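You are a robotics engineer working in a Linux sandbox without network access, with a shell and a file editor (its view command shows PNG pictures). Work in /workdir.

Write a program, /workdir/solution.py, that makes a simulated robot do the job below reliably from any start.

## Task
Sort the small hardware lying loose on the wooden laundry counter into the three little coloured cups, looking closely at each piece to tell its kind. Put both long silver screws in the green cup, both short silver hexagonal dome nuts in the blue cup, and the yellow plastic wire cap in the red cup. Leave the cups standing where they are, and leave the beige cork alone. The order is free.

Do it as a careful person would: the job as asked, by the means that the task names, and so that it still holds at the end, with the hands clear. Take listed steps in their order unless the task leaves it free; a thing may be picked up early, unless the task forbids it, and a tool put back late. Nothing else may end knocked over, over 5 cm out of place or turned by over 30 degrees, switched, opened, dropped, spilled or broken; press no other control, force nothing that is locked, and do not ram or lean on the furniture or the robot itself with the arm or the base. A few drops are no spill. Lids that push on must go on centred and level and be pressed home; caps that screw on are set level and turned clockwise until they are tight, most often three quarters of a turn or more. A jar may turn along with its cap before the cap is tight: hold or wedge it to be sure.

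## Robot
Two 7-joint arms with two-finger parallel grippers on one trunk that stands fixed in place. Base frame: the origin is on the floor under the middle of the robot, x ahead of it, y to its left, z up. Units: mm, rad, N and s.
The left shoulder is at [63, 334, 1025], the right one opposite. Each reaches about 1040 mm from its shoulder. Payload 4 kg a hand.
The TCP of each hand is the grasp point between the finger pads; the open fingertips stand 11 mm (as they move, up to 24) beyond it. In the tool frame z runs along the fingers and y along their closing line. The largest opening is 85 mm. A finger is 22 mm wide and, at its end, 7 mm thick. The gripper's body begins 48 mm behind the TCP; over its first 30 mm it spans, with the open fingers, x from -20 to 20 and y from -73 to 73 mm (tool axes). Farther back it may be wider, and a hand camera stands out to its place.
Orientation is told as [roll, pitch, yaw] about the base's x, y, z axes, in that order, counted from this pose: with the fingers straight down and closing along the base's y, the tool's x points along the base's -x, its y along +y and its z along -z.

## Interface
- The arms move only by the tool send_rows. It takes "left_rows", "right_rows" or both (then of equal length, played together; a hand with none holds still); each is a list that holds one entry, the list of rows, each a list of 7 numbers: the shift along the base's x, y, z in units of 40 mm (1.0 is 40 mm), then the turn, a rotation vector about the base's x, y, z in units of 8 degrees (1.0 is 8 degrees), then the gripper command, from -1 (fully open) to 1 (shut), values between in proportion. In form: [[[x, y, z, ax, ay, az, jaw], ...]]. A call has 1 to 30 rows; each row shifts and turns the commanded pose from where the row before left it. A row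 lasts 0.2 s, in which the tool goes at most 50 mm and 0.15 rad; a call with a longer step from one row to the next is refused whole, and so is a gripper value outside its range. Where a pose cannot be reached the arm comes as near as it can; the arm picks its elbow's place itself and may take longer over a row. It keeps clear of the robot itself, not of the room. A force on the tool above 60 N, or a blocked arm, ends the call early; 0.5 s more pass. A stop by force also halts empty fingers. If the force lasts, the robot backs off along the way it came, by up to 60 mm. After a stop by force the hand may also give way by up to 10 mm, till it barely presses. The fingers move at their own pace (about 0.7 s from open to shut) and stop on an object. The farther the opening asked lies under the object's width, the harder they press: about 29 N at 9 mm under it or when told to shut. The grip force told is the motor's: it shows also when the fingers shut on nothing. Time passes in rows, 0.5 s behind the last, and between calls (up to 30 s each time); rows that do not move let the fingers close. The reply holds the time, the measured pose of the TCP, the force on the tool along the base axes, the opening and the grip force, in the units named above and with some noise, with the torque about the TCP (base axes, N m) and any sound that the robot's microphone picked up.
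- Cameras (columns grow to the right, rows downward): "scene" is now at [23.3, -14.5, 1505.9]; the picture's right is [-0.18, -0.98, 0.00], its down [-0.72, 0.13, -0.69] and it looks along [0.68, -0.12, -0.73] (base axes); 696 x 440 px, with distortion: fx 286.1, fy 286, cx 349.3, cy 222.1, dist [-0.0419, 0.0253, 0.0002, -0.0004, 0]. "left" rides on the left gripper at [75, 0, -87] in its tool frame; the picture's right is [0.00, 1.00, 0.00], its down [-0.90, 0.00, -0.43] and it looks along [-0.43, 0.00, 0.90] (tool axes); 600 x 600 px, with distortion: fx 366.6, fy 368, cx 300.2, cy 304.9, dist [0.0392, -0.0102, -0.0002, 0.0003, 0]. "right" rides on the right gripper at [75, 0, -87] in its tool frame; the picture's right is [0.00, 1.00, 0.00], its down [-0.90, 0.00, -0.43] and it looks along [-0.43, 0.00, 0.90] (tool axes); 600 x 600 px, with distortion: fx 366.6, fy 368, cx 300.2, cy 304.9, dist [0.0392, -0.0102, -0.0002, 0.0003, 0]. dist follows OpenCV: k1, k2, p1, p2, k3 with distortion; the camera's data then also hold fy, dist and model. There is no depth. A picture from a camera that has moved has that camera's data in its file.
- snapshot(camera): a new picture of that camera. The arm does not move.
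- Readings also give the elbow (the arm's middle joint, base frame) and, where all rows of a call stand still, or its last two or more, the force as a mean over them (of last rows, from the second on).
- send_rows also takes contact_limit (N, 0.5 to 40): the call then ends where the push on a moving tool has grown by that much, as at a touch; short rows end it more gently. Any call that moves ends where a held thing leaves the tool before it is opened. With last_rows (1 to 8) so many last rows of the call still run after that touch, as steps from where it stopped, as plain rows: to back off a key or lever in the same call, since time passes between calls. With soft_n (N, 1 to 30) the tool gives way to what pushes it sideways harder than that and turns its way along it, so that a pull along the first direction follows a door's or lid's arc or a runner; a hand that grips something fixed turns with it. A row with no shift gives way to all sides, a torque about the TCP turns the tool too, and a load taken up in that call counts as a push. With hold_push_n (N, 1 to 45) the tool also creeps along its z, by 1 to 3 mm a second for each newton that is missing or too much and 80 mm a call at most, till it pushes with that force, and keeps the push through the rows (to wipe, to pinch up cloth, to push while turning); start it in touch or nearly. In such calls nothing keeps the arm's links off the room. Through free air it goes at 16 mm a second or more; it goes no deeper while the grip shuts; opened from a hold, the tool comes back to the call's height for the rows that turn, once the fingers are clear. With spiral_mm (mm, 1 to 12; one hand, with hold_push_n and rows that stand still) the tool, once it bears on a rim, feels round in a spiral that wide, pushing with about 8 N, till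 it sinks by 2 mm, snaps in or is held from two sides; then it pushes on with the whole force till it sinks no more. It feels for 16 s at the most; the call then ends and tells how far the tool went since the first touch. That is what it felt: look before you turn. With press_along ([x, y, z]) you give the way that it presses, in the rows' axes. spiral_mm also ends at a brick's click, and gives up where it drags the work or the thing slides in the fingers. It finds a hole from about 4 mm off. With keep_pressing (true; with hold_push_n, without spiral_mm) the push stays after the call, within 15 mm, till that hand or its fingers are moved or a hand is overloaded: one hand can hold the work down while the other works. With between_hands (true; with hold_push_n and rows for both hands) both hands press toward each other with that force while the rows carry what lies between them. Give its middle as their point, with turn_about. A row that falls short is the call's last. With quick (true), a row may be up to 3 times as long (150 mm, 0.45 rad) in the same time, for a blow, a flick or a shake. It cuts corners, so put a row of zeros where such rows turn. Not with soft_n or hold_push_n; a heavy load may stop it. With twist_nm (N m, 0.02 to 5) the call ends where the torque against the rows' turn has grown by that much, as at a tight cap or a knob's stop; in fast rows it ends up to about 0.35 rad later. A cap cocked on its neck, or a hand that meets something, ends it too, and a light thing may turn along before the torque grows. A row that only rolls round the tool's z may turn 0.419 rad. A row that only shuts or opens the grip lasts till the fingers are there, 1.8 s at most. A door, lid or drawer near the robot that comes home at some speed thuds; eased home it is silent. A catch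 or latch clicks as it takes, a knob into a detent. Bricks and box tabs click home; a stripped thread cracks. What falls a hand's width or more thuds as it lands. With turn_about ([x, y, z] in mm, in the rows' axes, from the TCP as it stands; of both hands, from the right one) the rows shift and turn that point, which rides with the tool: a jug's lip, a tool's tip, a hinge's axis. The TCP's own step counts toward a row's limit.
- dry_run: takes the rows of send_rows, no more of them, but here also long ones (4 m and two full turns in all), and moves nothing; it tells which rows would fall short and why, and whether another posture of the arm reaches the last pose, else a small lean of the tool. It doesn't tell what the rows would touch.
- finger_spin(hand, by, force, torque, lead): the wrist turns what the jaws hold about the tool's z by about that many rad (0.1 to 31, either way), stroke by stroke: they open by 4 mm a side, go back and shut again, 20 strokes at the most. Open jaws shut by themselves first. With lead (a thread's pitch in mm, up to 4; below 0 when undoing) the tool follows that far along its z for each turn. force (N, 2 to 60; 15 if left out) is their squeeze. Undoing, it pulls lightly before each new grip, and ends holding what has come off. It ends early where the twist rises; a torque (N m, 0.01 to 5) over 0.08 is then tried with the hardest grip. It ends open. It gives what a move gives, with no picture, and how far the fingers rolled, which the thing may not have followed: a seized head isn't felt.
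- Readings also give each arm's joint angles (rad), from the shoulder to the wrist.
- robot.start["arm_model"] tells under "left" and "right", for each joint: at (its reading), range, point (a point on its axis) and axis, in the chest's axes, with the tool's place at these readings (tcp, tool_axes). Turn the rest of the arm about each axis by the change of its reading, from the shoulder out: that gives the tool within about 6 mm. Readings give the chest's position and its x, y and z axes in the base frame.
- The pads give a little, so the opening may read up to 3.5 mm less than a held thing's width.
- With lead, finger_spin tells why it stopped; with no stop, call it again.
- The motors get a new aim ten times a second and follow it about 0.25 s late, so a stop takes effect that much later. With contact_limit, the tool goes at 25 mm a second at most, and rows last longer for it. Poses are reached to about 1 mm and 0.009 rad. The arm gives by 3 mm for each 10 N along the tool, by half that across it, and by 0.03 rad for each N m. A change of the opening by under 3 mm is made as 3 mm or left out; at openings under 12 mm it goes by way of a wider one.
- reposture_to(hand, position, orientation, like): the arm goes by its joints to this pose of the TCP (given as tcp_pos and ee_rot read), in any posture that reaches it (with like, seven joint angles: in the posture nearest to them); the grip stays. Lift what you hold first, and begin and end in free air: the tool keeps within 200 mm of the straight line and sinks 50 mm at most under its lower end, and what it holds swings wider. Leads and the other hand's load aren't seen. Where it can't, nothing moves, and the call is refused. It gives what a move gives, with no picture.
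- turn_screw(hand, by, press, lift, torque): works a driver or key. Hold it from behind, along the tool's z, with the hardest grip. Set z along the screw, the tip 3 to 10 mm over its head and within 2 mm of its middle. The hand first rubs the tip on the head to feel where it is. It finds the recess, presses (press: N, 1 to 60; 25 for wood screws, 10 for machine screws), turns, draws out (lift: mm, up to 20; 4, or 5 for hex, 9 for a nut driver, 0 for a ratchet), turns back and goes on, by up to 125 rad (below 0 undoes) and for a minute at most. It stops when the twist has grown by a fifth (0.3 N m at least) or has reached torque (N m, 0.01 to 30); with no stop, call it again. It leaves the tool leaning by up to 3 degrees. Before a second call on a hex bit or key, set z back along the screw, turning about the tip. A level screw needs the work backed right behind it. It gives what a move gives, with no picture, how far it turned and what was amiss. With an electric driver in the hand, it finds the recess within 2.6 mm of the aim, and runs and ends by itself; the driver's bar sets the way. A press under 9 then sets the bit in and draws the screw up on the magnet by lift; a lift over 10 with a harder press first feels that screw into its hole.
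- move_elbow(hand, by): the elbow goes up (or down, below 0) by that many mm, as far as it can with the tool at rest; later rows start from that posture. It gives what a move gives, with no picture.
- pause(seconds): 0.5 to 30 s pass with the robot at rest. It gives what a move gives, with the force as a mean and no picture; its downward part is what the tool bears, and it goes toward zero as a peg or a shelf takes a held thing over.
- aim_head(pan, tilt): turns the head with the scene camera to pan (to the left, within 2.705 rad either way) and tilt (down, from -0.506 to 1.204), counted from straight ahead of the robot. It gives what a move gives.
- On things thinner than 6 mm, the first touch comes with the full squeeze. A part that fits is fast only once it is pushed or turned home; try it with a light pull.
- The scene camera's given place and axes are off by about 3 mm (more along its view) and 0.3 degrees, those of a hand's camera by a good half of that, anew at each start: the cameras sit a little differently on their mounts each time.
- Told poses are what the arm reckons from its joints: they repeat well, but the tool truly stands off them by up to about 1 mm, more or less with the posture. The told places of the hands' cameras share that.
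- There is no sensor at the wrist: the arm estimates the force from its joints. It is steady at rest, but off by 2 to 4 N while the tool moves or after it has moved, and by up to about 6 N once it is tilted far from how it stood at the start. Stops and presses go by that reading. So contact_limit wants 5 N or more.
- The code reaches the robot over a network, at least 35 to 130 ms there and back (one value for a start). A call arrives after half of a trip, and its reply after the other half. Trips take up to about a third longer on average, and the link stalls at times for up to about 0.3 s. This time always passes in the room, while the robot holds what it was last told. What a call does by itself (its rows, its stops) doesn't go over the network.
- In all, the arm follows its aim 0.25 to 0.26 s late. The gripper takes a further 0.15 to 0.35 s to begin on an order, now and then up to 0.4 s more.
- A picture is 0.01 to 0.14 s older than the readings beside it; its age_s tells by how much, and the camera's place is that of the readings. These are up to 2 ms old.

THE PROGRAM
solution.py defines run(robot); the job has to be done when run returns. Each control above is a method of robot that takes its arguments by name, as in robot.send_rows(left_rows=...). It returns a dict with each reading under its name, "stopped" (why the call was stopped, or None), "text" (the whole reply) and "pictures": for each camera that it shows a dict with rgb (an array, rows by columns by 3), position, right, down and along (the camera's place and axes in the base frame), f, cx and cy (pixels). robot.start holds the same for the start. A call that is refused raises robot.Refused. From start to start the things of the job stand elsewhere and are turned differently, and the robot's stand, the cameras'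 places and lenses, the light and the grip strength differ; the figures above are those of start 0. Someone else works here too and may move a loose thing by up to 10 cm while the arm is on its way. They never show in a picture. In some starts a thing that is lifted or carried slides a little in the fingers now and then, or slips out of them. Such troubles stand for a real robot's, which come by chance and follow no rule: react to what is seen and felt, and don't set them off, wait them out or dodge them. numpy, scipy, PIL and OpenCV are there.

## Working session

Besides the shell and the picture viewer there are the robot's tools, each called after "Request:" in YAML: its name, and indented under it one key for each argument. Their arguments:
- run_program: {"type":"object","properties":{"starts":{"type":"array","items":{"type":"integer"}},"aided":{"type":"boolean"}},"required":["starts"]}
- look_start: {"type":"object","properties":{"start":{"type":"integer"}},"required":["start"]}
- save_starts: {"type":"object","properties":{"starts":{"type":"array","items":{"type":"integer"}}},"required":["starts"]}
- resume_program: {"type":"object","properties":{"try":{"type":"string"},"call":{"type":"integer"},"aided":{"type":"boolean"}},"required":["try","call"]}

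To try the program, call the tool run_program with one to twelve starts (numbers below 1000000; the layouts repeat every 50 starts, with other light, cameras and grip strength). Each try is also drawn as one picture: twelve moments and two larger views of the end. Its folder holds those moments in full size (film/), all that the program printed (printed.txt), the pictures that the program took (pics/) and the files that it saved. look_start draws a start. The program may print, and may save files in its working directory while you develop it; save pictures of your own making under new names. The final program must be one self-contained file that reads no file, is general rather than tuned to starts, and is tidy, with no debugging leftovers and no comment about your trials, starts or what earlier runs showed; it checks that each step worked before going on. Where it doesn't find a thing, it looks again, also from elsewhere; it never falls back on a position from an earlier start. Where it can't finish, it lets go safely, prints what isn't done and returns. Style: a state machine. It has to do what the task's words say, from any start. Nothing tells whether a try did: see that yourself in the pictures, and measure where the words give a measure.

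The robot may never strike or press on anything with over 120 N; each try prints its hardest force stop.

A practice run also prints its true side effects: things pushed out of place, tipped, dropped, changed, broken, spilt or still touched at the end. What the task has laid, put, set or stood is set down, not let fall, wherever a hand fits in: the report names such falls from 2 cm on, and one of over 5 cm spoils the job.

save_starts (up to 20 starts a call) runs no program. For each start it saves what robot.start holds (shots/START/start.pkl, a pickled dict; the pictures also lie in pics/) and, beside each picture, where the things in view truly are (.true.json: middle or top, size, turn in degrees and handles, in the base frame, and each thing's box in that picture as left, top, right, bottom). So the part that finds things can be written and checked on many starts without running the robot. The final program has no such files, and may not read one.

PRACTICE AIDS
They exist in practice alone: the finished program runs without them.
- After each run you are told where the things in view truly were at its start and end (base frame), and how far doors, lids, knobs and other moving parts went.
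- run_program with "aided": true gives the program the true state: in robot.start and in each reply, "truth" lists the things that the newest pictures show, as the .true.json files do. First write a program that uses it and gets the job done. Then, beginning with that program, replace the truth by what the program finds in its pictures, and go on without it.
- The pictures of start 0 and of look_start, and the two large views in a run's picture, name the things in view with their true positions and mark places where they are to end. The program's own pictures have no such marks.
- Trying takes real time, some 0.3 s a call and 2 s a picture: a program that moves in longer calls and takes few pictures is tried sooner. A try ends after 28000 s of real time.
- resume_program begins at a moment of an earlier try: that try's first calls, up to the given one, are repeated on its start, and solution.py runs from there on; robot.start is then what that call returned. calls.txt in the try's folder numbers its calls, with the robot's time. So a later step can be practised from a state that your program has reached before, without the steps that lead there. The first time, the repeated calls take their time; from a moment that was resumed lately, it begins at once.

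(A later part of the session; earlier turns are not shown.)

View /workdir/v/b.png

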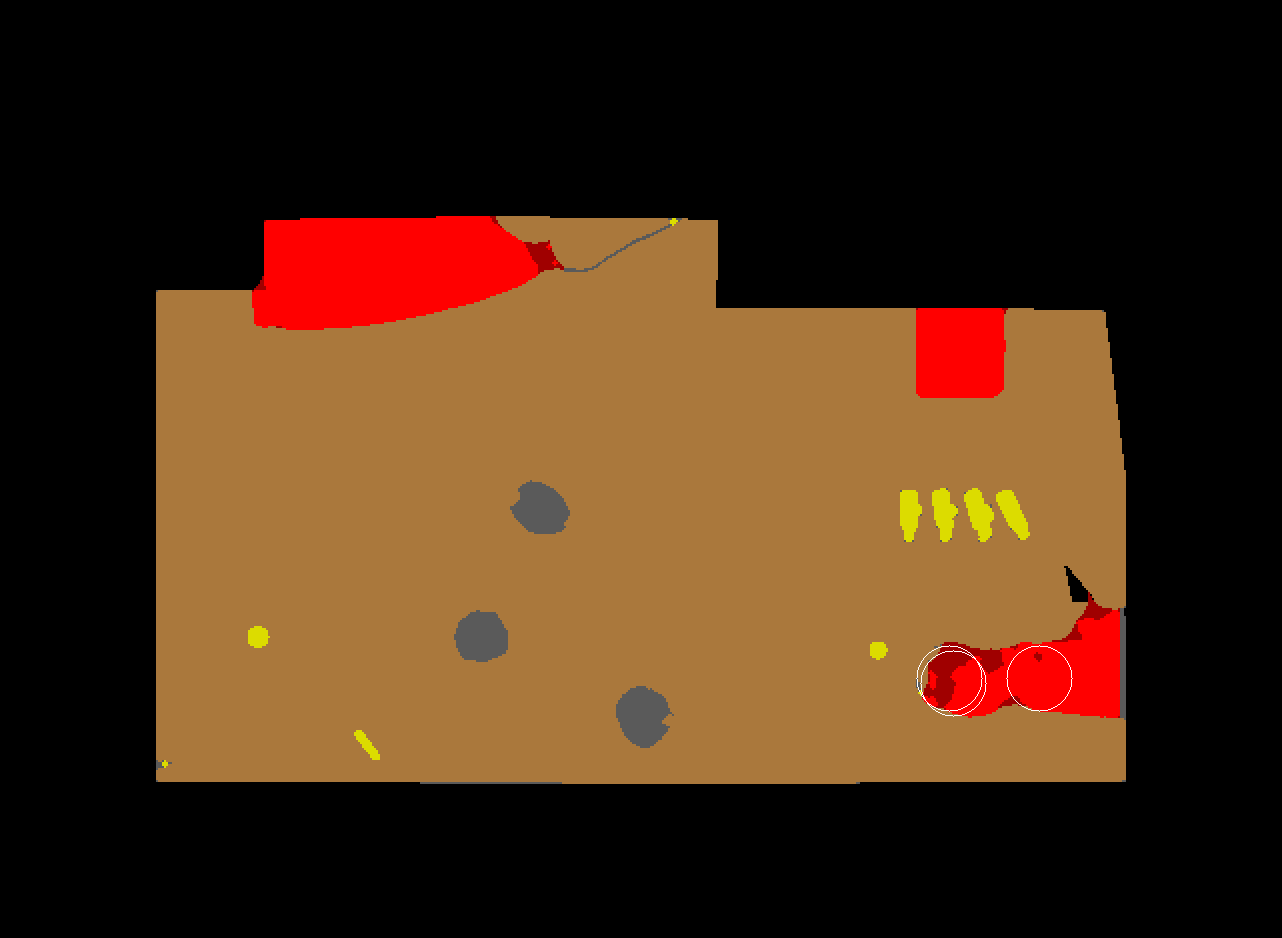

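View /workdir/v/a.png

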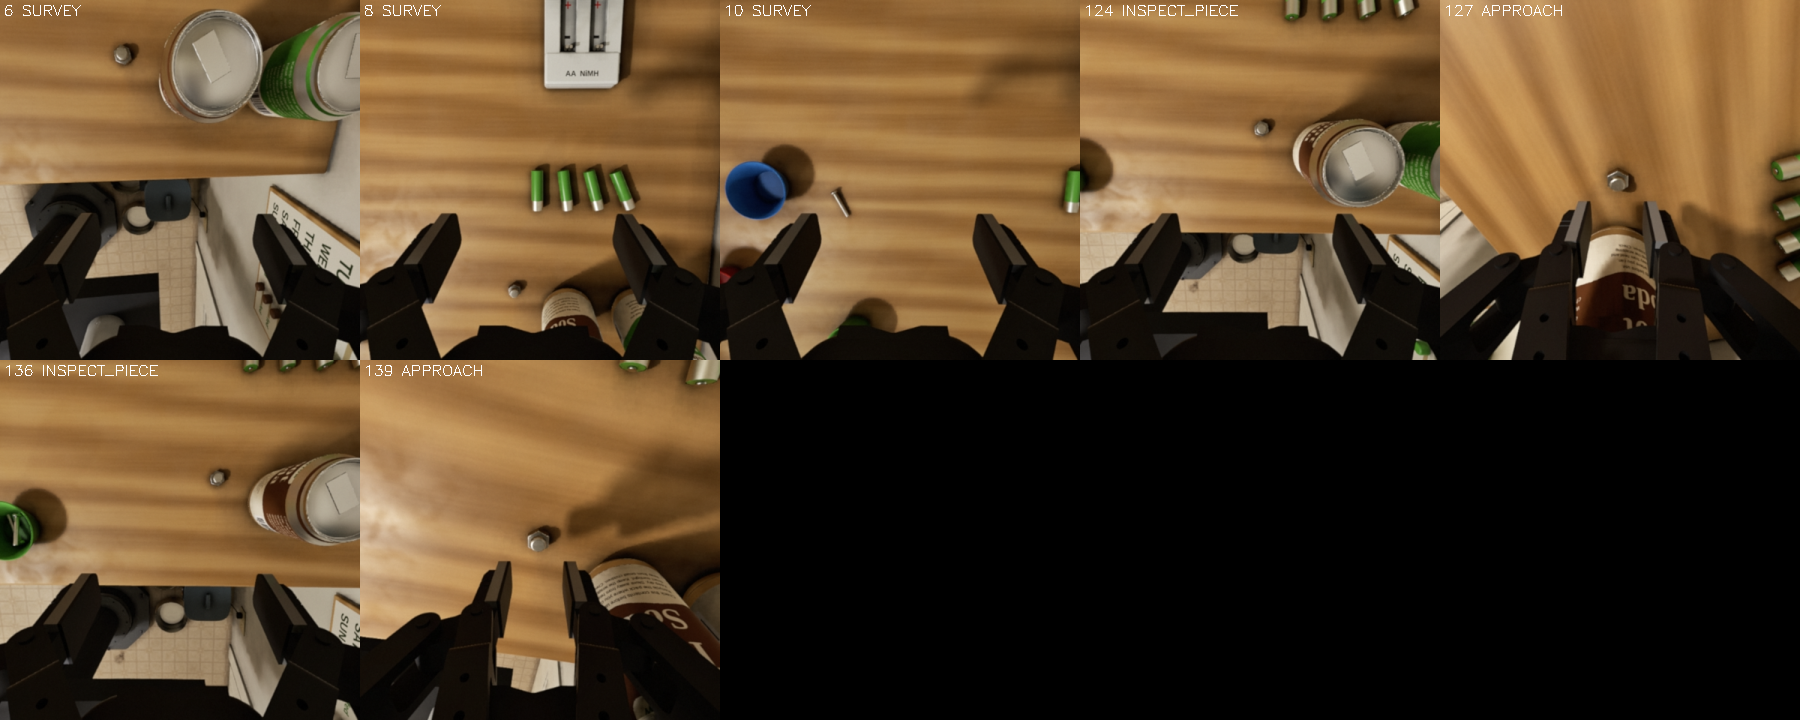

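```bash
cd /workdir && cat src/1_head.py src/2_arms.py
```

```text
"""Sort two screws, two dome nuts and a wire cap from the counter into three coloured cups.

Lengths are in mm and angles in rad, in the robot's base frame. A hand's pose is the vector
[x, y, z, heading, lean x, lean y]: the point between the fingertips, the direction in which
the hand's camera stands out, and how far the fingers point away from straight down.
"""
from dataclasses import dataclass
from enum import Enum, auto
from itertools import product

import cv2
import numpy as np
from scipy.spatial.transform import Rotation


@dataclass(frozen=True)
class Kind:
    """A kind of hardware: where it belongs, its size and how it is gripped."""
    cup: str
    count: int
    length: float
    width: float
    height: float
    opening: float      # of the fingers on the way down
    held: tuple         # range of openings that mean it is well in the fingers
    tip_gap: float      # fingertips above the counter when they shut
    roll: float         # sideways lean that a grip tolerates well
    spacing: float      # between two of them when they are let go, so that they do not stack


KINDS = {
    "screw": Kind("green", 2, 37, 9, 7, 22, (2.0, 10.5), 0.6, 0.10, 0),
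    "nut": Kind("blue", 2, 18, 18, 13, 31, (9.0, 21.0), 2.0, 0.16, 9),
    "cap": Kind("red", 1, 16, 14, 22, 29, (8.0, 24.0), 2.5, 0.16, 0),
}
CUPS = ("green", "blue", "red")

# The counter and what is on it; heights are counted from the counter's top.
TOP, TOP_THICKNESS = 900.0, 40.0
CUP_HEIGHT, CUP_FLOOR = 31.0, 4.0
CUP_RADIUS, CUP_FOOT = 33.0, 19.0
CUP_ROOM, CUP_FLARE = 14.0, 0.4         # safely free radius on its floor, and its growth with height
CORK_HEIGHT, CORK_RADIUS, CORK_FOOT = 30.0, 8.8, 11.0
LOW, TALL = 30.0, 130.0                 # small things; bulky things such as cans
SIDE_GAP, SIDE_HEIGHT = 30.0, 230.0     # the laundry basket and the wall beside the counter
SHELF_DEPTH, SHELF_HEIGHT = 230.0, 235.0    # what hangs from the back wall
CABINET, CABINET_HEIGHT = np.array([-35.0, 145.0]), 220.0    # drawers on the right wall, from the near corner
TRACE = 30.0                            # square mm in a cup that are too little to be a piece
CARRY, TRAVEL = 43.0, 145.0             # fingertips over the small things; over all things

# The robot.
HANDS = ("left", "right")
SHOULDER = {"left": np.array([60.0, 330.0, 1025.0]), "right": np.array([60.0, -330.0, 1025.0])}
PARKED = {"left": np.array([310.0, 400.0, 1190.0, 0, 0, 0]),
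          "right": np.array([310.0, -350.0, 1190.0, 0, 0, 0])}
GATE = {"left": np.array([460.0, 150.0, 1170.0, 0, 0.1, 0]),      # on the way from there
        "right": np.array([460.0, -280.0, 1170.0, 0, 0.1, 0])}
TIP = 24.0                              # nearly shut fingertips beyond the TCP
WRIST = 333.5                           # wrist joint behind the fingertips
FOREARM = 85.0                          # its half width
REACH = 724.0                           # shoulder to wrist joint, short of a straight arm
WIDE, EMPTY = 85.0, 2.0                 # openings of the fingers
HANDOVER = 60.0                         # the cost of a release above which the other hand takes over
LENS = np.array([75.0, 0.0, -87.0 - TIP])
LENS_AXES = np.array([[0, 1, 0], [-0.9026, 0, -0.4305], [-0.4305, 0, 0.9026]])
DOWN = np.diag([1.0, -1.0, -1.0])


@dataclass(eq=False)
class Thing:
    """Something seen on the counter; axis is the direction that the fingers should lie along."""
    name: str
    xy: np.ndarray
    axis: float = 0.0
    period: float = 0.0     # the grip may be turned by multiples of this; 0 for any turn
    quality: float = 1.0
    dbg: tuple = ()  # DEV


@dataclass
class Contents:
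    """What lies in a cup: the area that it takes up, and its middle from the cup's."""
    area: float
    middle: np.ndarray


class Hindered(Exception):
    """A step did not go as planned."""


def unit(angle):
    return np.stack([np.cos(angle), np.sin(angle)], axis=-1)


def bearing(vector):
    return np.arctan2(vector[..., 1], vector[..., 0])


def norm(vector):
    return np.linalg.norm(vector, axis=-1)


def wrap(angle, period=2 * np.pi):
    return (angle + period / 2) % period - period / 2


def excess(value, limit, scale):
    """A cost that is zero up to a limit and grows with the square of what lies beyond."""
    return (np.maximum(value - limit, 0) / scale) ** 2


def combinations(*choices):
    """One array per list of choices; together they run through every combination."""
    return [mesh.ravel() for mesh in np.meshgrid(*choices, indexing="ij")]


def grid(low, high, step):
    spans = [np.arange(a, b + step / 2, step) for a, b in zip(low, high)]
    return np.stack(np.meshgrid(*spans, indexing="ij"), axis=-1)


def axes(poses):
    """The tool's axes, as columns, for one pose or many."""
    poses = np.asarray(poses, float)
    flat = poses.reshape(-1, 6)
    zero = np.zeros(len(flat))
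    lean = Rotation.from_rotvec(np.c_[flat[:, 5], -flat[:, 4], zero])
    turn = Rotation.from_rotvec(np.c_[zero, zero, flat[:, 3]])
    return ((lean * turn).as_matrix() @ DOWN).reshape(poses.shape[:-1] + (3, 3))


def carried(poses, points):
    """Where points that ride with the tool lie at these poses."""
    return np.asarray(poses)[..., None, :3] + points @ np.swapaxes(axes(poses), -1, -2)


def shifted(pose, x=0.0, y=0.0, z=0.0):
    return pose + np.array([x, y, z, 0, 0, 0])


def withdrawn(poses, height):
    """The poses, drawn back along the fingers until they are so much higher."""
    poses = np.array(poses, float)
    along = axes(poses)[..., 2]
    poses[..., :3] += along * height / along[..., 2:]
    return poses


def at_height(poses, points, height):
    """The poses, shifted so that the lowest of the tool's points is this high over the counter."""
    poses = np.array(poses, float)
    poses[..., 2] += TOP + height - carried(poses, points)[..., 2].min(axis=-1)
    return poses


def loosened(width):
    """The opening that lets a piece of this width go, and no more."""
    return max(width + 4.5, 13.0)
class Arms:
    """Moves the hands along straight lines and keeps the latest readings."""

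    def __init__(self, robot):
        self.robot = robot
        self.now = robot.start
        self.asked = {hand: WIDE for hand in HANDS}
        self.aim = {hand: None for hand in HANDS}   # the commanded pose, where the hand is held off it
        self.twist_sign = {hand: np.sign(robot.start["arm_model"][hand]["axis"][6][2]) for hand in HANDS}

    def pose(self, hand):
        tool = Rotation.from_euler("xyz", self.now[hand + "_ee_rot"]).as_matrix() @ np.diag([-1, 1, -1])
        along = tool[:, 2]
        lean = unit(bearing(along)) * np.arctan2(norm(along[:2]), -along[2])
        upright = Rotation.from_rotvec([-lean[1], lean[0], 0]).apply(tool[:, 0])
        tip = self.now[hand + "_tcp_pos"] + TIP * along
        # The last joint is mid-range with the camera away from the shoulder; it tells the full turns.
        rough = bearing(tip - SHOULDER[hand]) + self.twist_sign[hand] * self.now[hand + "_joint angles"][6]
        return np.r_[tip, rough + wrap(bearing(upright) - rough), lean]

    def opening(self, hand):
        return self.now[hand + "_gripper_width"]

    def rows(self, hand, waypoints, step):
        """Rows for send_rows that lead from the hand's pose through the waypoints."""
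        poses = [self.pose(hand) if self.aim[hand] is None else self.aim[hand]]
        self.aim[hand] = None
        for goal in waypoints:
            change = goal - poses[-1]
            count = max(norm(change[:3]) / step, (abs(change[3]) + norm(change[4:])) / 0.14, 1)
            poses.extend(np.linspace(poses[-1], goal, int(np.ceil(count)) + 1)[1:])
        tools = axes(poses)
        shifts = np.diff(np.array(poses)[:, :3] - TIP * tools[:, :, 2], axis=0) / 40
        turns = Rotation.from_matrix(tools[1:] @ tools[:-1].transpose(0, 2, 1)).as_rotvec()
        jaw = np.full(len(shifts), 1 - 2 * self.asked[hand] / WIDE)
        return np.c_[shifts, turns / np.radians(8), jaw].tolist()

    def send(self, hand, rows, **options):
        """Plays the rows; returns why they were stopped, if they were."""
        for first in range(0, len(rows), 30):
            self.now = self.robot.send_rows(**{hand + "_rows": [rows[first:first + 30]]}, **options)
            if self.now["stopped"]:
                return self.now["stopped"]
        return None

    def move(self, hand, *waypoints, opening=None, step=42.0, **options):
        """Moves through free air, and checks that the hand arrived."""
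        if opening is not None:
            self.asked[hand] = opening
        stopped = self.send(hand, self.rows(hand, waypoints, step), **options)
        miss = self.pose(hand) - waypoints[-1]
        if stopped or norm(miss[:3]) > 5 or norm(miss[3:]) > 0.06:
            raise Hindered(stopped or f"the {hand} hand fell {norm(miss[:3]):.0f} mm short")

    def fold(self, hand):
        """Goes to the parking place by the joints, into the posture with the elbow up."""
        place = PARKED[hand][:3] + [0, 0, TIP]
        swing = self.twist_sign[hand] * bearing(place - SHOULDER[hand])
        self.now = self.robot.reposture_to(hand=hand, position=place.tolist(), orientation=[0, 0, np.pi],
                                           like=[swing, -0.1, 0, 1.42, 0, 1.82, -swing])
        if self.now["stopped"]:
            raise Hindered(self.now["stopped"])

    def feel(self, hand, goal, step):
        """Moves gently towards the goal; returns whether a touch ended the move."""
        stopped = self.send(hand, self.rows(hand, [goal], step), contact_limit=5.5)
        if not stopped and norm(self.pose(hand)[:3] - goal[:3]) > 1.5:
            self.aim[hand] = goal
        return bool(stopped)

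    def grip(self, hand, opening):
        """Drives the fingers to this opening with the hand at rest; returns the opening reached."""
        self.asked[hand] = opening
        self.send(hand, [[0, 0, 0, 0, 0, 0, 1 - 2 * opening / WIDE]])
        return self.opening(hand)
```

```bash
cd /workdir && cat src/3_sight.py
```

```text
def morph(mask, operation, radius):
    disc = cv2.getStructuringElement(cv2.MORPH_ELLIPSE, (2 * radius + 1,) * 2)
    return cv2.morphologyEx(np.uint8(mask), operation, disc) > 0


def grown(mask, radius):
    return morph(mask, cv2.MORPH_DILATE, radius)


def blobs(mask, least, most=np.inf):
    """The connected parts of a mask whose number of cells lies in a range, largest first."""
    _, labels, stats, _ = cv2.connectedComponentsWithStats(np.uint8(mask))
    return [labels == n for n in np.argsort(-stats[:, 4]) if n and least <= stats[n, 4] <= most]


def local_median(values):
    return cv2.medianBlur(np.uint8(np.clip(values * 80 + 80.5, 0, 255)), 35) / 80 - 1


class Patch:
    """A picture's colours at a grid of places: tint (log R/G, log G/B), light, and what is in view."""

    def __init__(self, places, layers):
        self.places = places
        self.tint = layers[..., :2] - layers[..., 1:3]
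        self.light = layers[..., :3].mean(axis=-1)
        self.visible = np.pad(layers[1:-1, 1:-1, 3] > 0.99, 1)

    def coloured(self, colour):
        warm, yellow = self.tint[..., 0], self.tint[..., 1]
        return self.visible & {"green": (warm < -0.1) & (yellow > 0.25),
                               "blue": (warm < -0.15) & (yellow < -0.15),
                               "red": (warm > 0.55) & (warm > 2 * yellow),
                               "brown": (warm > 0.1) & (warm < 0.6) & (yellow > 0.3) & (yellow < 0.9)}[colour]

    def against_wood(self):
        """The tint's depth along that of the usual wood (0 is grey, 1 is wood), and its hue across it."""
        brown = self.coloured("brown")
        usual = np.median(self.tint[brown], axis=0) if brown.any() else np.array([0.3, 0.55])
        return self.tint @ usual / (usual @ usual), self.tint @ unit(bearing(usual) + np.pi / 2)


class View:
    """A picture, with the means to read it as seen from above."""

    def __init__(self, picture):
        self.picture = picture
        self.eye = np.array(picture["position"], float)
        self.frame = np.array([picture["right"], picture["down"], picture["along"]])
        logs = np.log(cv2.GaussianBlur(picture["rgb"].astype(np.float32), (0, 0), 0.8) + 10)
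        self.layers = np.dstack([logs, np.pad(np.ones_like(logs[1:-1, 1:-1, 0]), 1)])

    def pixels(self, rays):
        """The columns and rows of directions given in the camera's own axes."""
        lens = self.picture
        k1, k2 = lens["dist"][:2]
        flat = rays[..., :2] / np.maximum(rays[..., 2:], 1e-3)
        square = np.minimum(np.sum(flat ** 2, axis=-1, keepdims=True), 2.5)
        flat = flat * (1 + k1 * square + k2 * square ** 2)
        return np.float32(flat * [lens["f"], lens["fy"]] + [lens["cx"], lens["cy"]])

    def sample(self, pixels):
        return cv2.remap(self.layers, pixels, None, cv2.INTER_LINEAR, borderMode=cv2.BORDER_REPLICATE)

    def patch(self, places, height):
        """What the picture shows at a grid of places that lie this high over the counter."""
        rays = (places - self.eye[:2]) @ self.frame.T[:2] + (TOP + height - self.eye[2]) * self.frame[:, 2]
        return Patch(places, self.sample(self.pixels(rays)))

    def lifted(self, xy, height, new_height):
        """The place at a new height that lies on the same ray."""
        drop = self.eye[2] - TOP
        return self.eye[:2] + (xy - self.eye[:2]) * (drop - new_height) / (drop - height)


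def counter_corners(view):
    """The front right and back left corners of the wooden top, from the head's camera."""
    patch = view.patch(grid((200, -900), (1300, 600), 4), 0)
    depth, hue = patch.against_wood()
    parts = blobs(morph(patch.visible & (depth > 0.72) & (np.abs(hue) < 0.25), cv2.MORPH_OPEN, 6), 15000)
    if not parts:
        raise Hindered("the counter is not in view")
    x = patch.places[parts[0].sum(axis=1) > 25, 0, 0]
    y = patch.places[0, parts[0].sum(axis=0) > 25, 1]
    front = view.lifted(np.array([x[0], 0]), 0, -TOP_THICKNESS)[0]      # the front face is wood too
    return np.array([front, y[0]]), np.array([x[-1], y[-1]])


def finger_skew(view, opening):
    """How far a hand's camera sits off its told place, judged by where the fingertips appear."""
    half = opening / 2
    edges = [((10.5, half + y, -2.7), (0, -1)) for y in np.linspace(1, 6, 8)]
    edges += [((x, half, -2.7), (-1, 0)) for x in np.linspace(10, -10, 12)]
    edges += [((10.5, half + 7, z), (1, 0)) for z in np.linspace(-3, -10, 4)]
    skews = grid((-5, -5), (5, 5), 0.2).reshape(-1, 2)
    contrast = np.zeros(len(skews))
    for (point, outward), side in product(edges, (1, -1)):
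        ray = (np.array(point) * [1, side, 1] - LENS) @ LENS_AXES.T
        pixels = view.pixels(ray + np.pad(skews, ((0, 0), (0, 1))))[None]
        step = np.float32(outward) * np.float32([1.5 * side, 1.5])
        contrast += (view.sample(pixels + step) - view.sample(pixels - step))[0, :, 0]
    return skews[np.argmax(contrast)]


class HandView(View):
    """A picture from a hand's camera, mapped to 1 mm cells, and the things on the counter that it shows."""
    LEVEL = 4.0     # the map's height over the counter

    def __init__(self, picture, opening, skew, room):
        super().__init__(picture)
        self.eye -= skew @ self.frame[:2]
        self.layers[grown(self.fingers(opening, skew), 6), 3] = 0
        low = np.clip(self.eye[:2] - 280, room.low - 25, room.high - 25)
        high = np.clip(self.eye[:2] + 280, room.low + 25, room.high + 25)
        self.map = self.patch(grid(low, high, 1), self.LEVEL)
        self.top = self.counter(room)
        self.painted = np.any([self.map.coloured(colour) for colour in CUPS], axis=0)
        depth, hue = self.map.against_wood()
        self.grey = 1 - depth / np.maximum(local_median(np.where(self.painted, 1, depth)), 0.4)
        self.yellow = hue - np.clip(local_median(np.where(self.painted, 0, hue)), -0.1, 0.1)
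        self.wood = self.top & (hue > -0.25) & (hue < 0.17) & (depth > 0.4) & (depth < 2.2) & (self.grey < 0.25)
        self.plain = self.wood & (np.abs(hue) < 0.11)       # without the tinges that labels have too
        self.bare = morph(self.plain & (depth > 0.64) & (depth < 1.7), cv2.MORPH_OPEN, 3)
        self.cups = [cup for cup in map(self.cup, CUPS) if cup]
        self.things = self.cups + self.pieces() + self.corks()

    def fingers(self, opening, skew):
        """The pixels that the hand itself covers."""
        half = opening / 2
        tip = np.interp(opening, (35, WIDE), (-2, -15))
        pad = [*product((-11, 11), (half, half + 7), (tip, tip - 38))]
        link = [*product((-11, 10), (half + 4, half + 13), (tip - 13, tip - 42))]
        lever = [*product((-14, 16), (half + 2, half + 20), (tip - 38,)),
                 *product((-14, 16), (min(half, 12), 66), (-74,))]
        palm = [*product((-20, 16), (0, 70), (-71, -79))]
        covered = np.zeros(self.layers.shape[:2], np.uint8)
        for part, side in product((pad, link, lever, palm), (1, -1)):
            rays = (np.array(part) * [1, side, 1] - LENS) @ LENS_AXES.T + np.r_[skew, 0]
            cv2.fillConvexPoly(covered, cv2.convexHull(np.int32(self.pixels(rays).round())), 1)
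        return covered > 0

    def counter(self, room):
        """The cells that show the counter's top, with its front edge taken from this picture."""
        x, y = np.moveaxis(self.map.places, -1, 0)
        between = self.map.visible & (y > room.low[1] + 5) & (y < room.high[1] - 5)
        steps = np.clip(np.gradient(self.map.tint.sum(axis=-1), axis=0), -0.1, 0.1)
        steps = np.sum(steps * between, axis=1) * (np.abs(x[:, 0] - room.low[0]) < 20)
        front = x[np.argmax(steps), 0] if steps.max() > 1.5 else room.low[0] - 5
        return between & (x > front + 2)

    def read(self, mask, places):
        """A mask of this view's cells, looked up at a grid of places."""
        index = np.float32(places - self.map.places[0, 0])[..., ::-1].copy()
        return cv2.remap(np.uint8(mask), index, None, cv2.INTER_NEAREST) > 0

    def shows_bare(self, xy):
        return self.read(self.wood, grid(xy - 5, xy + 5, 1)).all()

    def nearest(self, name, xy, within):
        near = [thing for thing in self.things if thing.name == name and norm(thing.xy - xy) < within]
        return min(near, key=lambda thing: norm(thing.xy - xy), default=None)

    def shows(self, cup):
        """Whether a cup still covers the place where it stood."""
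        ring = cup.xy + (CUP_RADIUS - 6) * unit(np.linspace(0, 2 * np.pi, 90))[None]
        ring = self.lifted(ring, CUP_HEIGHT, self.LEVEL)
        return self.read(self.wood, ring).mean() < 0.08 < self.read(self.map.coloured(cup.name), ring).mean()

    def cup(self, colour):
        """The cup of this colour, fitted to its outline; the quality is the share of that seen."""
        best = None
        for blob in blobs(self.map.coloured(colour), 300)[:3]:
            xy = self.lifted(self.map.places[blob].mean(axis=0), self.LEVEL, CUP_HEIGHT)
            patch = self.patch(grid(xy - 75, xy + 75, 0.5), CUP_HEIGHT)
            shape = morph(morph(patch.coloured(colour), cv2.MORPH_CLOSE, 2), cv2.MORPH_OPEN, 1)
            joined = blobs(shape | (grown(shape, 24) & ~patch.visible), 600)    # the fingers cut it into parts
            if not joined:
                continue
            shape &= joined[0]
            hull = cv2.fillConvexPoly(np.uint8(shape), cv2.convexHull(cv2.findNonZero(np.uint8(shape))), 1) > 0
            edge = patch.places[shape & grown(~shape, 1) & grown(~hull, 4) & ~grown(~patch.visible, 3)][::3]
            if len(edge) < 30:
                continue
            for span, step, slack in ((30, 2, 3), (3, 0.25, 0.8)):
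                tries = grid(xy - span, xy + span, step).reshape(-1, 1, 2)
                off = self.off_cup(edge, tries)
                off -= np.clip(np.median(off, axis=1, keepdims=True), -2, 0.5)      # blur shifts the edge
                chosen = np.argmin(np.minimum(np.abs(off), slack).sum(axis=1))
                xy, fits = tries[chosen, 0], np.abs(off[chosen]) < 1.2
            share = len(np.unique(np.floor(bearing(edge[fits] - xy) / np.pi * 18))) / 36
            inside = patch.visible & (norm(patch.places - xy) < CUP_RADIUS)
            if (fits.mean() > 0.6 and shape[inside].sum() > 0.4 * inside.sum()
                    and share > (best.quality if best else 0.23)):
                best = Thing(colour, xy, quality=share)
        return best

    def off_cup(self, places, xy):
        """How far places at rim height lie outside the outline of a cup that stands at xy."""
        drop = self.eye[2] - TOP
        heights = np.linspace(0, CUP_HEIGHT, 5)
        radii = np.linspace(CUP_FOOT, CUP_RADIUS, 5) * (drop - CUP_HEIGHT) / (drop - heights)
        return np.min([norm(places - self.lifted(xy, height, CUP_HEIGHT)) - radius
                       for height, radius in zip(heights, radii)], axis=0)

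    def contents(self, cup):
        """The area in square mm that things inside a cup take up, and its middle."""
        patch = self.patch(grid(cup.xy - 24, cup.xy + 24, 0.5), 12)
        inside = patch.visible & (norm(patch.places - cup.xy) < 24)
        lining = inside & patch.coloured(cup.name)
        if not lining.any():
            raise Hindered(f"the inside of the {cup.name} cup is not in view")
        own = np.median(patch.tint[lining], axis=0)
        other = (patch.tint @ own / (own @ own) < 0.55) & (patch.light > np.median(patch.light[lining]) + 0.15)
        taken = patch.places[morph(inside & other, cv2.MORPH_OPEN, 1)]
        return Contents(len(taken) / 4, taken.mean(axis=0) - cup.xy if len(taken) else np.zeros(2))

    def pieces(self):
        """The hardware that lies loose and in full view, with wood around it."""
        hidden, walls = ~self.map.visible, np.zeros_like(self.top)
        rims = self.lifted(self.map.places, self.LEVEL, CUP_HEIGHT)
        for cup in self.cups:
            near = norm(rims - cup.xy) < 2 * CUP_RADIUS
            walls[near] |= self.off_cup(rims[near], cup.xy) < 2.5
            hidden = hidden | (norm(rims - cup.xy) < CUP_RADIUS + 1)
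        ground = self.top & ~hidden & ~grown(self.painted, 1)
        metal = ground & (self.grey > 0.2) & (np.abs(self.yellow) < 0.2)
        plastic = ground & (self.yellow > 0.13)
        found = []
        for mask, tell in ((metal, self.screw_or_nut), (plastic, self.cap)):
            for blob in blobs(morph(morph(mask, cv2.MORPH_CLOSE, 1), cv2.MORPH_OPEN, 1), 55, 900):
                around = grown(blob, 12) & ~grown(blob, 2) & ground & ~walls
                wood = around & self.wood
                if (wood.sum() > max(0.8 * around.sum(), 250) and self.plain[wood].mean() > 0.5
                        and not hidden[grown(blob, 1)].any() and np.sum(grown(blob, 6) & self.painted & ~walls) < 8
                        and np.percentile(self.map.light[blob], 90) > np.median(self.map.light[wood]) - 0.5):
                    found.append(tell(blob))
        return [piece for piece in found if piece]

    def spread(self, blob, height):
        """The middle, long direction, length and width of a blob that lies at this height."""
        places = self.lifted(self.map.places[blob], self.LEVEL, height)
        axis = bearing(np.linalg.eigh(np.cov(places.T))[1][:, 1])
        sides = np.array([unit(axis), unit(axis + np.pi / 2)])
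        low, high = np.percentile(places @ sides.T, (1.5, 98.5), axis=0)
        return (low + high) / 2 @ sides, axis, *(high - low + 1)

    def screw_or_nut(self, blob):
        """Tells a long, thin screw from a short nut with facets; finds the screw's head or the nut's flats."""
        if np.percentile(self.grey[blob], 75) < 0.4:
            return None
        xy, axis, length, width = self.spread(blob, 4)
        if 29 < length < 46 and 3.5 < width < 10:
            along, across = ((self.map.places[blob] - xy) @ unit(axis + np.array([0, np.pi / 2])).T).T
            bend = np.polyfit(along / 18, across, 2)[0]
            ahead, behind = (np.ptp(across[side * along > length / 2 - 6]) for side in (1, -1))
            return Thing("screw", xy, axis + np.pi * (behind > ahead), np.pi) if abs(bend) < 1.8 else None
        xy, _, length, width = self.spread(blob, 9)
        patch = self.patch(grid(xy - 12, xy + 12, 0.3), 8)
        radius = norm(patch.places - xy)
        if length > 23 or width < max(7.5, length / 2) or patch.light[radius < 6.5].std() < 0.08:
            return None
        slopes = [np.gradient(layer) for layer in (patch.light, 2 * patch.tint.sum(axis=-1))]
        slopes = np.concatenate([(x + 1j * y)[np.abs(radius - 8.7) < 2] for x, y in slopes])
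        flats = np.sum(np.abs(slopes) ** 1.5 * np.exp(6j * np.angle(slopes)))
        return Thing("nut", xy, np.angle(flats) / 6 + np.pi / 2, np.pi / 3)

    def cap(self, blob):
        """The wire cap; if it looks long it may be lying, and is to be gripped across."""
        xy, axis, length, width = self.spread(blob, 8)
        if 9 < width < 19 and length < 36 and np.percentile(self.yellow[blob], 75) > 0.2:
            return Thing("cap", xy, axis, np.pi * (length > 1.35 * width))
        return None

    def corks(self):
        """The cork, if in view: as brown as the counter, but with a light, sharp, round top."""
        patch = self.patch(self.map.places, CORK_HEIGHT)
        x, y = np.gradient(patch.light - cv2.GaussianBlur(patch.light, (0, 0), 2))
        slopes = (x + 1j * y) / np.sqrt(x ** 2 + y ** 2 + 0.03 ** 2)
        offsets = grid((-12, -12), (12, 12), 1)
        ring = np.exp(-(norm(offsets) - CORK_RADIUS) ** 2 / 0.8)
        ring = -ring / ring.sum() * np.exp(1j * bearing(offsets))
        score = cv2.filter2D(slopes.real, -1, ring.real) + cv2.filter2D(slopes.imag, -1, ring.imag)
        depth, hue = patch.against_wood()
        score *= morph(patch.visible & (np.abs(hue) < 0.15) & (depth > 0.55), cv2.MORPH_ERODE, 10)
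        best = np.unravel_index(np.argmax(score), score.shape)
        return [Thing("cork", patch.places[best], quality=score[best])] if score[best] > 0.47 else []
```

```bash
cd /workdir && cat src/4_room.py
```

```text
class Room:
    """What is known of the counter: its edges, the things on it and the space that they take."""
    CELL = 2.0

    def __init__(self, low, high):
        self.low, self.high = low, high     # corners of the top: front right, back left
        self.cells = grid(low - 150, high + 150, self.CELL)
        self.seen = np.zeros(self.cells.shape[:2], bool)
        self.bare = np.zeros(self.cells.shape[:2], bool)
        self.things = []

    def named(self, *names):
        return [thing for thing in self.things if thing.name in names]

    def cup(self, colour):
        return next(iter(self.named(colour)), None)

    def inset(self, xy):
        """How far places lie inside the counter's edges."""
        return np.minimum(xy - self.low, self.high - xy).min(axis=-1)

    def off_cabinet(self, xy):
        return norm(np.maximum(xy - self.low - CABINET, 0))

    def absorb(self, view):
        """Brings up to date what is believed about the part of the counter that a view shows."""
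        self.things = [old for old in self.things if old.name == "cork" or not view.shows_bare(old.xy)]
        for new in view.things:
            if new.name in CUPS:
                same = self.named(new.name)
                if same and new.quality < same[0].quality and not 6 < norm(new.xy - same[0].xy) < 150:
                    continue
            else:
                rivals = self.named(*KINDS) if new.name in KINDS else self.named(new.name)
                same = [old for old in rivals if norm(old.xy - new.xy) < 12 and old not in view.things]
            self.things = [old for old in self.things if old not in same] + [new]
        self.seen |= view.read(view.top, self.cells)
        self.bare |= view.read(view.bare, self.cells)

    def off(self, thing):
        """How far each cell lies from a piece or the cork."""
        kind = KINDS.get(thing.name)
        radius, half = (kind.width / 2, (kind.length - kind.width) / 2) if kind else (CORK_FOOT, 0)
        offset = self.cells - thing.xy
        along = np.clip(offset @ unit(thing.axis), -half, half)
        return norm(offset - along[..., None] * unit(thing.axis)) - radius

    def obstacles(self, without):
        """Layers of obstacles other than the cups: their height, and each cell's distance from them."""
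        clutter = self.seen & ~self.bare & (self.inset(self.cells) > 10)
        for cup in self.named(*CUPS):
            clutter &= norm(self.cells - cup.xy) > CUP_RADIUS + 6
        small = self.named(*KINDS, "cork")
        for thing in small:
            clutter &= self.off(thing) > 6
        tall = morph(clutter & grown(morph(clutter, cv2.MORPH_OPEN, 7), 15), cv2.MORPH_CLOSE, 12)
        low = morph(clutter, cv2.MORPH_OPEN, 1)
        for thing in small:
            if thing is not without:
                low |= self.off(thing) < 0
        y = self.cells[..., 1]
        sides = (y < self.low[1] - SIDE_GAP) | (y > self.high[1] + SIDE_GAP)
        return [(height, self.CELL * np.minimum(cv2.distanceTransform(np.uint8(~mask), cv2.DIST_L2, 5), 500))
                for height, mask in ((LOW, low), (TALL, tall), (SIDE_HEIGHT, sides))]


def hand_balls(opening):
    """Balls (x, y, z from the fingertips, and radius) that cover the hand and its cameras."""
    half = opening / 2
    side = [(7, half + 3, -4, 5), (-7, half + 3, -4, 5), (5, half + 6, -16, 8), (-5, half + 6, -16, 8),
            (0, half + 7, -32, 13), (0, half + 10, -52, 17), (0, half / 2 + 28, -74, 20),
            (0, half / 4 + 43, -98, 20), (0, 48, -118, 20), (62, 25, -175, 26)]
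    middle = [(0, 0, -125, 40), (0, 0, -170, 46), (0, 0, -220, 46), (0, 0, -270, 46),
              (0, 0, -WRIST, 55), (78, 0, -124, 25)]
    return np.array(side + [(x, -y, z, r) for x, y, z, r in side] + middle, float)


def finger_corners(opening):
    """Outer corners of the fingers' ends, from the fingertips."""
    ups = (0, 4, 8, 11, 15, 19, 24, 33, 44)
    outs = opening / 2 + np.interp(ups, (0, 11, 22, 33, 44), (7, 13, 13, 14, 18))
    return np.array([(x, side * out, -up) for up, out in zip(ups, outs) for x in (-11, 11) for side in (-1, 1)])


def cheapest(poses, cost):
    return poses[np.argmin(cost)], cost.min()


class Planner:
    """Chooses a hand's poses by cost: within reach, clear of obstacles, leaning no more than needed."""
    IMPOSSIBLE = 1000.0

    def __init__(self, room, hand, without=None):
        self.room, self.hand = room, hand
        self.layers = room.obstacles(without)
        self.cups = [cup for cup in room.named(*CUPS) if cup is not without]

    def outward(self, xy):
        return bearing(xy - SHOULDER[self.hand][:2])

    def clearance(self, poses, opening):
        """The least gap between the hand at each pose and the obstacles."""
        balls = hand_balls(opening)
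        centres = carried(poses, balls[:, :3])
        places, heights = centres[..., :2], centres[..., 2] - TOP
        index = np.rint((places - self.room.cells[0, 0]) / Room.CELL).astype(int)
        rows, columns = np.moveaxis(np.clip(index, 0, np.array(self.room.seen.shape) - 1), -1, 0)
        gaps = [(distance[rows, columns], heights - height) for height, distance in self.layers]
        gaps.append((self.room.high[0] - SHELF_DEPTH - places[..., 0], SHELF_HEIGHT - heights))
        gaps.append((self.room.off_cabinet(places), CABINET_HEIGHT - heights))
        walls = np.interp(heights, (0, CUP_HEIGHT), (CUP_FOOT + 2, CUP_RADIUS + 1))
        gaps += [(norm(places - cup.xy) - walls, heights - CUP_HEIGHT) for cup in self.cups]
        return (np.min([np.hypot(*np.maximum(gap, 0)) for gap in gaps], axis=0) - balls[:, 3]).min(axis=-1)

    def cost(self, poses, opening):
        """What speaks against each pose, for the arm and for the things around."""
        wrists = poses[..., :3] - WRIST * axes(poses)[..., 2]
        outward = self.outward(poses[..., :2])
        twist = np.abs(poses[..., 3] - outward)
        inward = -np.sum(poses[..., 4:] * unit(outward), axis=-1)
        other = PARKED["left" if self.hand == "right" else "right"]
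        apart = np.minimum(norm(poses[..., :2] - other[:2]), norm(wrists[..., :2] - other[:2]))
        barred = (norm(wrists - SHOULDER[self.hand]) > REACH) | (twist > 2.1) | (inward > 0.2) | (apart < 250)
        arm = np.linspace(SHOULDER[self.hand][:2], wrists[..., :2], 10)[4:]
        gap = np.minimum(self.clearance(poses, opening), self.room.off_cabinet(arm).min(axis=0) - FOREARM)
        return self.IMPOSSIBLE * barred + excess(16, gap, 6) + excess(3, gap, 1) + 0.2 * twist ** 2

    def view(self, xy, aside):
        """A pose that has a place well in the picture, from above it or so far aside; and its cost."""
        pitch, roll, back = combinations(np.arange(0, 0.81, 0.05), np.arange(-0.4, 0.41, 0.1),
                                         np.arange(0, 241, 15))
        zero = np.zeros(len(pitch))
        poses = np.c_[zero, zero, zero + TOP + TRAVEL, zero, pitch, roll]
        eye = np.clip(xy + aside, self.room.low + 20, self.room.high)
        poses[:, :2] = eye - back[:, None] * unit(self.outward(eye)) - carried(poses, LENS[None])[:, 0, :2]
        rays = ((np.r_[xy, TOP] - carried(poses, LENS[None])) @ axes(poses) @ LENS_AXES.T)[:, 0]
        slant = np.abs(rays[:, :2] / rays[:, 2:] + [0, 0.15])
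        return cheapest(poses, self.cost(poses, WIDE) + excess(slant, [0.45, 0.3], 0.1).sum(axis=1)
                        + 8 * (pitch - 0.25) ** 2 + 12 * roll ** 2 + back / 30)

    def raised(self, pose, opening):
        """A pose at travel height from which a straight line leads down to this one."""
        back, side = combinations(np.arange(0, 151, 10), np.arange(-60, 61, 20))
        outward = self.outward(pose[:2])
        poses = np.tile(pose, (len(back), 1))
        poses[:, :2] += side[:, None] * unit(outward + np.pi / 2) - back[:, None] * unit(outward)
        poses[:, 2] = max(pose[2], TOP + TRAVEL)
        ways = np.linspace(pose, poses, 6)[1:]
        return cheapest(poses, self.cost(ways, opening).sum(axis=0) + np.hypot(back, side) / 50)[0]

    def grasp(self, piece, bias, failed):
        """The pose in which the fingers touch the counter on both sides of a piece; and its cost.

        The middle of the fingers should come to stand past the piece by the bias. Headings that
        have failed before are avoided.
        """
        kind = KINDS[piece.name]
        outward = self.outward(piece.xy)
        headings = outward + wrap(piece.axis - outward + np.arange(0, 6.28, piece.period or np.pi / 9))
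        heading, pitch, roll, past = combinations(headings[np.abs(headings - outward) < 2.1],
                                                  np.arange(-10, 11) * 0.06, np.arange(-6, 7) * 0.05,
                                                  np.arange(-3, 4) * 2.0)
        bite = 0        # where along the heading the fingers should come lowest
        if piece.name == "screw":       # next to its head, where the shank lies highest
            past, bite = np.outer((2.5, 13), np.cos(heading - piece.axis))
        lean = pitch[:, None] * unit(heading) + roll[:, None] * unit(heading + np.pi / 2)
        poses = np.c_[piece.xy + past[:, None] * unit(heading), np.zeros(len(heading)), heading, lean]
        poses = at_height(poses, finger_corners(kind.opening)[:4], 0)
        under = 11 * np.abs(pitch) + (bite - past) * pitch      # the gap that a leaning finger leaves there
        cost = (self.cost(poses, kind.opening) + self.cost(withdrawn(poses, CARRY), kind.opening)
                + (pitch / 0.25) ** 2 + (roll / kind.roll) ** 2 + (roll / kind.roll / 1.5) ** 4
                + (under / 2.5) ** 2 + ((past - bias) / 6) ** 2)
        return cheapest(poses, cost + sum(4.0 * (np.abs(wrap(heading - old)) < 0.4) for old in failed))

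    def release(self, cup, kind, load, opening, contents):
        """The deepest pose that keeps the fingers and their load off a cup's wall; and its cost."""
        outward = self.outward(cup.xy)
        turn, lean, ahead = combinations(np.arange(-6, 7) * np.pi / 12, np.arange(0, 0.86, 0.04),
                                         np.arange(-9, 13, 1.5))
        poses = np.c_[cup.xy + ahead[:, None] * unit(outward), np.zeros(len(turn)),
                      outward + turn, lean[:, None] * unit(outward)]
        points = np.r_[load, finger_corners(opening)]
        places = carried(poses, points)
        wall = CUP_FLOOR + (norm(places[..., :2] - cup.xy) - CUP_ROOM) / CUP_FLARE
        taken = contents.area > TRACE
        lowest = np.clip(wall, CUP_FLOOR + taken * kind.height + 1.5, CUP_HEIGHT + 3)
        poses[:, 2] = TOP + (lowest - places[..., 2]).max(axis=1)
        middle = carried(poses, load).mean(axis=1) - np.r_[cup.xy, TOP + CUP_FLOOR]
        crowded = excess(kind.spacing / (2 - taken), norm(middle[:, :2] - taken * contents.middle), 5)
        cost = (self.cost(poses, opening) + self.cost(at_height(poses, points, CARRY), opening)
                + (middle[:, 2] / 10) ** 2 + excess(middle[:, 2], 17, 2) + excess(norm(middle[:, :2]), 5, 3)
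                + (lean / 0.45) ** 2 + (lean / 0.6) ** 4 + crowded)
        return cheapest(poses, cost)

    def rest(self, gripped, opening):
        """A pose like the one of a grip, at a free place on the counter that both hands reach."""
        middle = np.array([self.room.low[0] + 130, 0])
        x, y, turn = combinations(np.arange(-70, 151, 20), np.arange(-200, 201, 20), np.arange(-4, 5) * 0.3)
        lean = norm(gripped[4:]) * unit(bearing(gripped[4:]) + turn)
        poses = np.c_[middle + np.c_[x, y], np.full(len(x), gripped[2]), gripped[3] + turn, lean]
        roomy = excess(35, self.clearance(poses, opening), 10)
        return cheapest(poses, self.cost(poses, opening) + roomy + np.hypot(x, y) / 50 + np.abs(turn))[0]

    def route(self, start, goal, opening, shun):
        """Waypoints for a low carry that keeps from the counter's edge and passes beside the things to shun."""
        part, side, turned, up = combinations((0.25, 0.5, 0.75), np.arange(-160, 161, 20),
                                              (0, 0.25, 0.5, 0.75, 1), (0, TRAVEL - CARRY))
        vias = start + (goal - start) * np.c_[part, part, part, turned, part, part]
        vias[:, :3] += np.c_[side[:, None] * unit(bearing(goal[:2] - start[:2]) + np.pi / 2), up]
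        ways = np.r_[np.linspace(start, vias, 16)[1:], np.linspace(vias, goal, 16)[:-1]]
        cost = self.cost(ways, opening)
        cost = cost.max(axis=0) + cost.mean(axis=0) + excess(70, self.room.inset(ways[..., :2]), 15).mean(axis=0)
        for thing in shun:
            room = 35 + (CUP_RADIUS if thing.name in CUPS else CORK_FOOT)
            cost += excess(room, norm(ways[..., :2] - thing.xy).min(axis=0), 15)
        return cheapest(vias, cost + np.abs(side) / 60 + np.abs(turned - part) + up / 8)[0], goal
```

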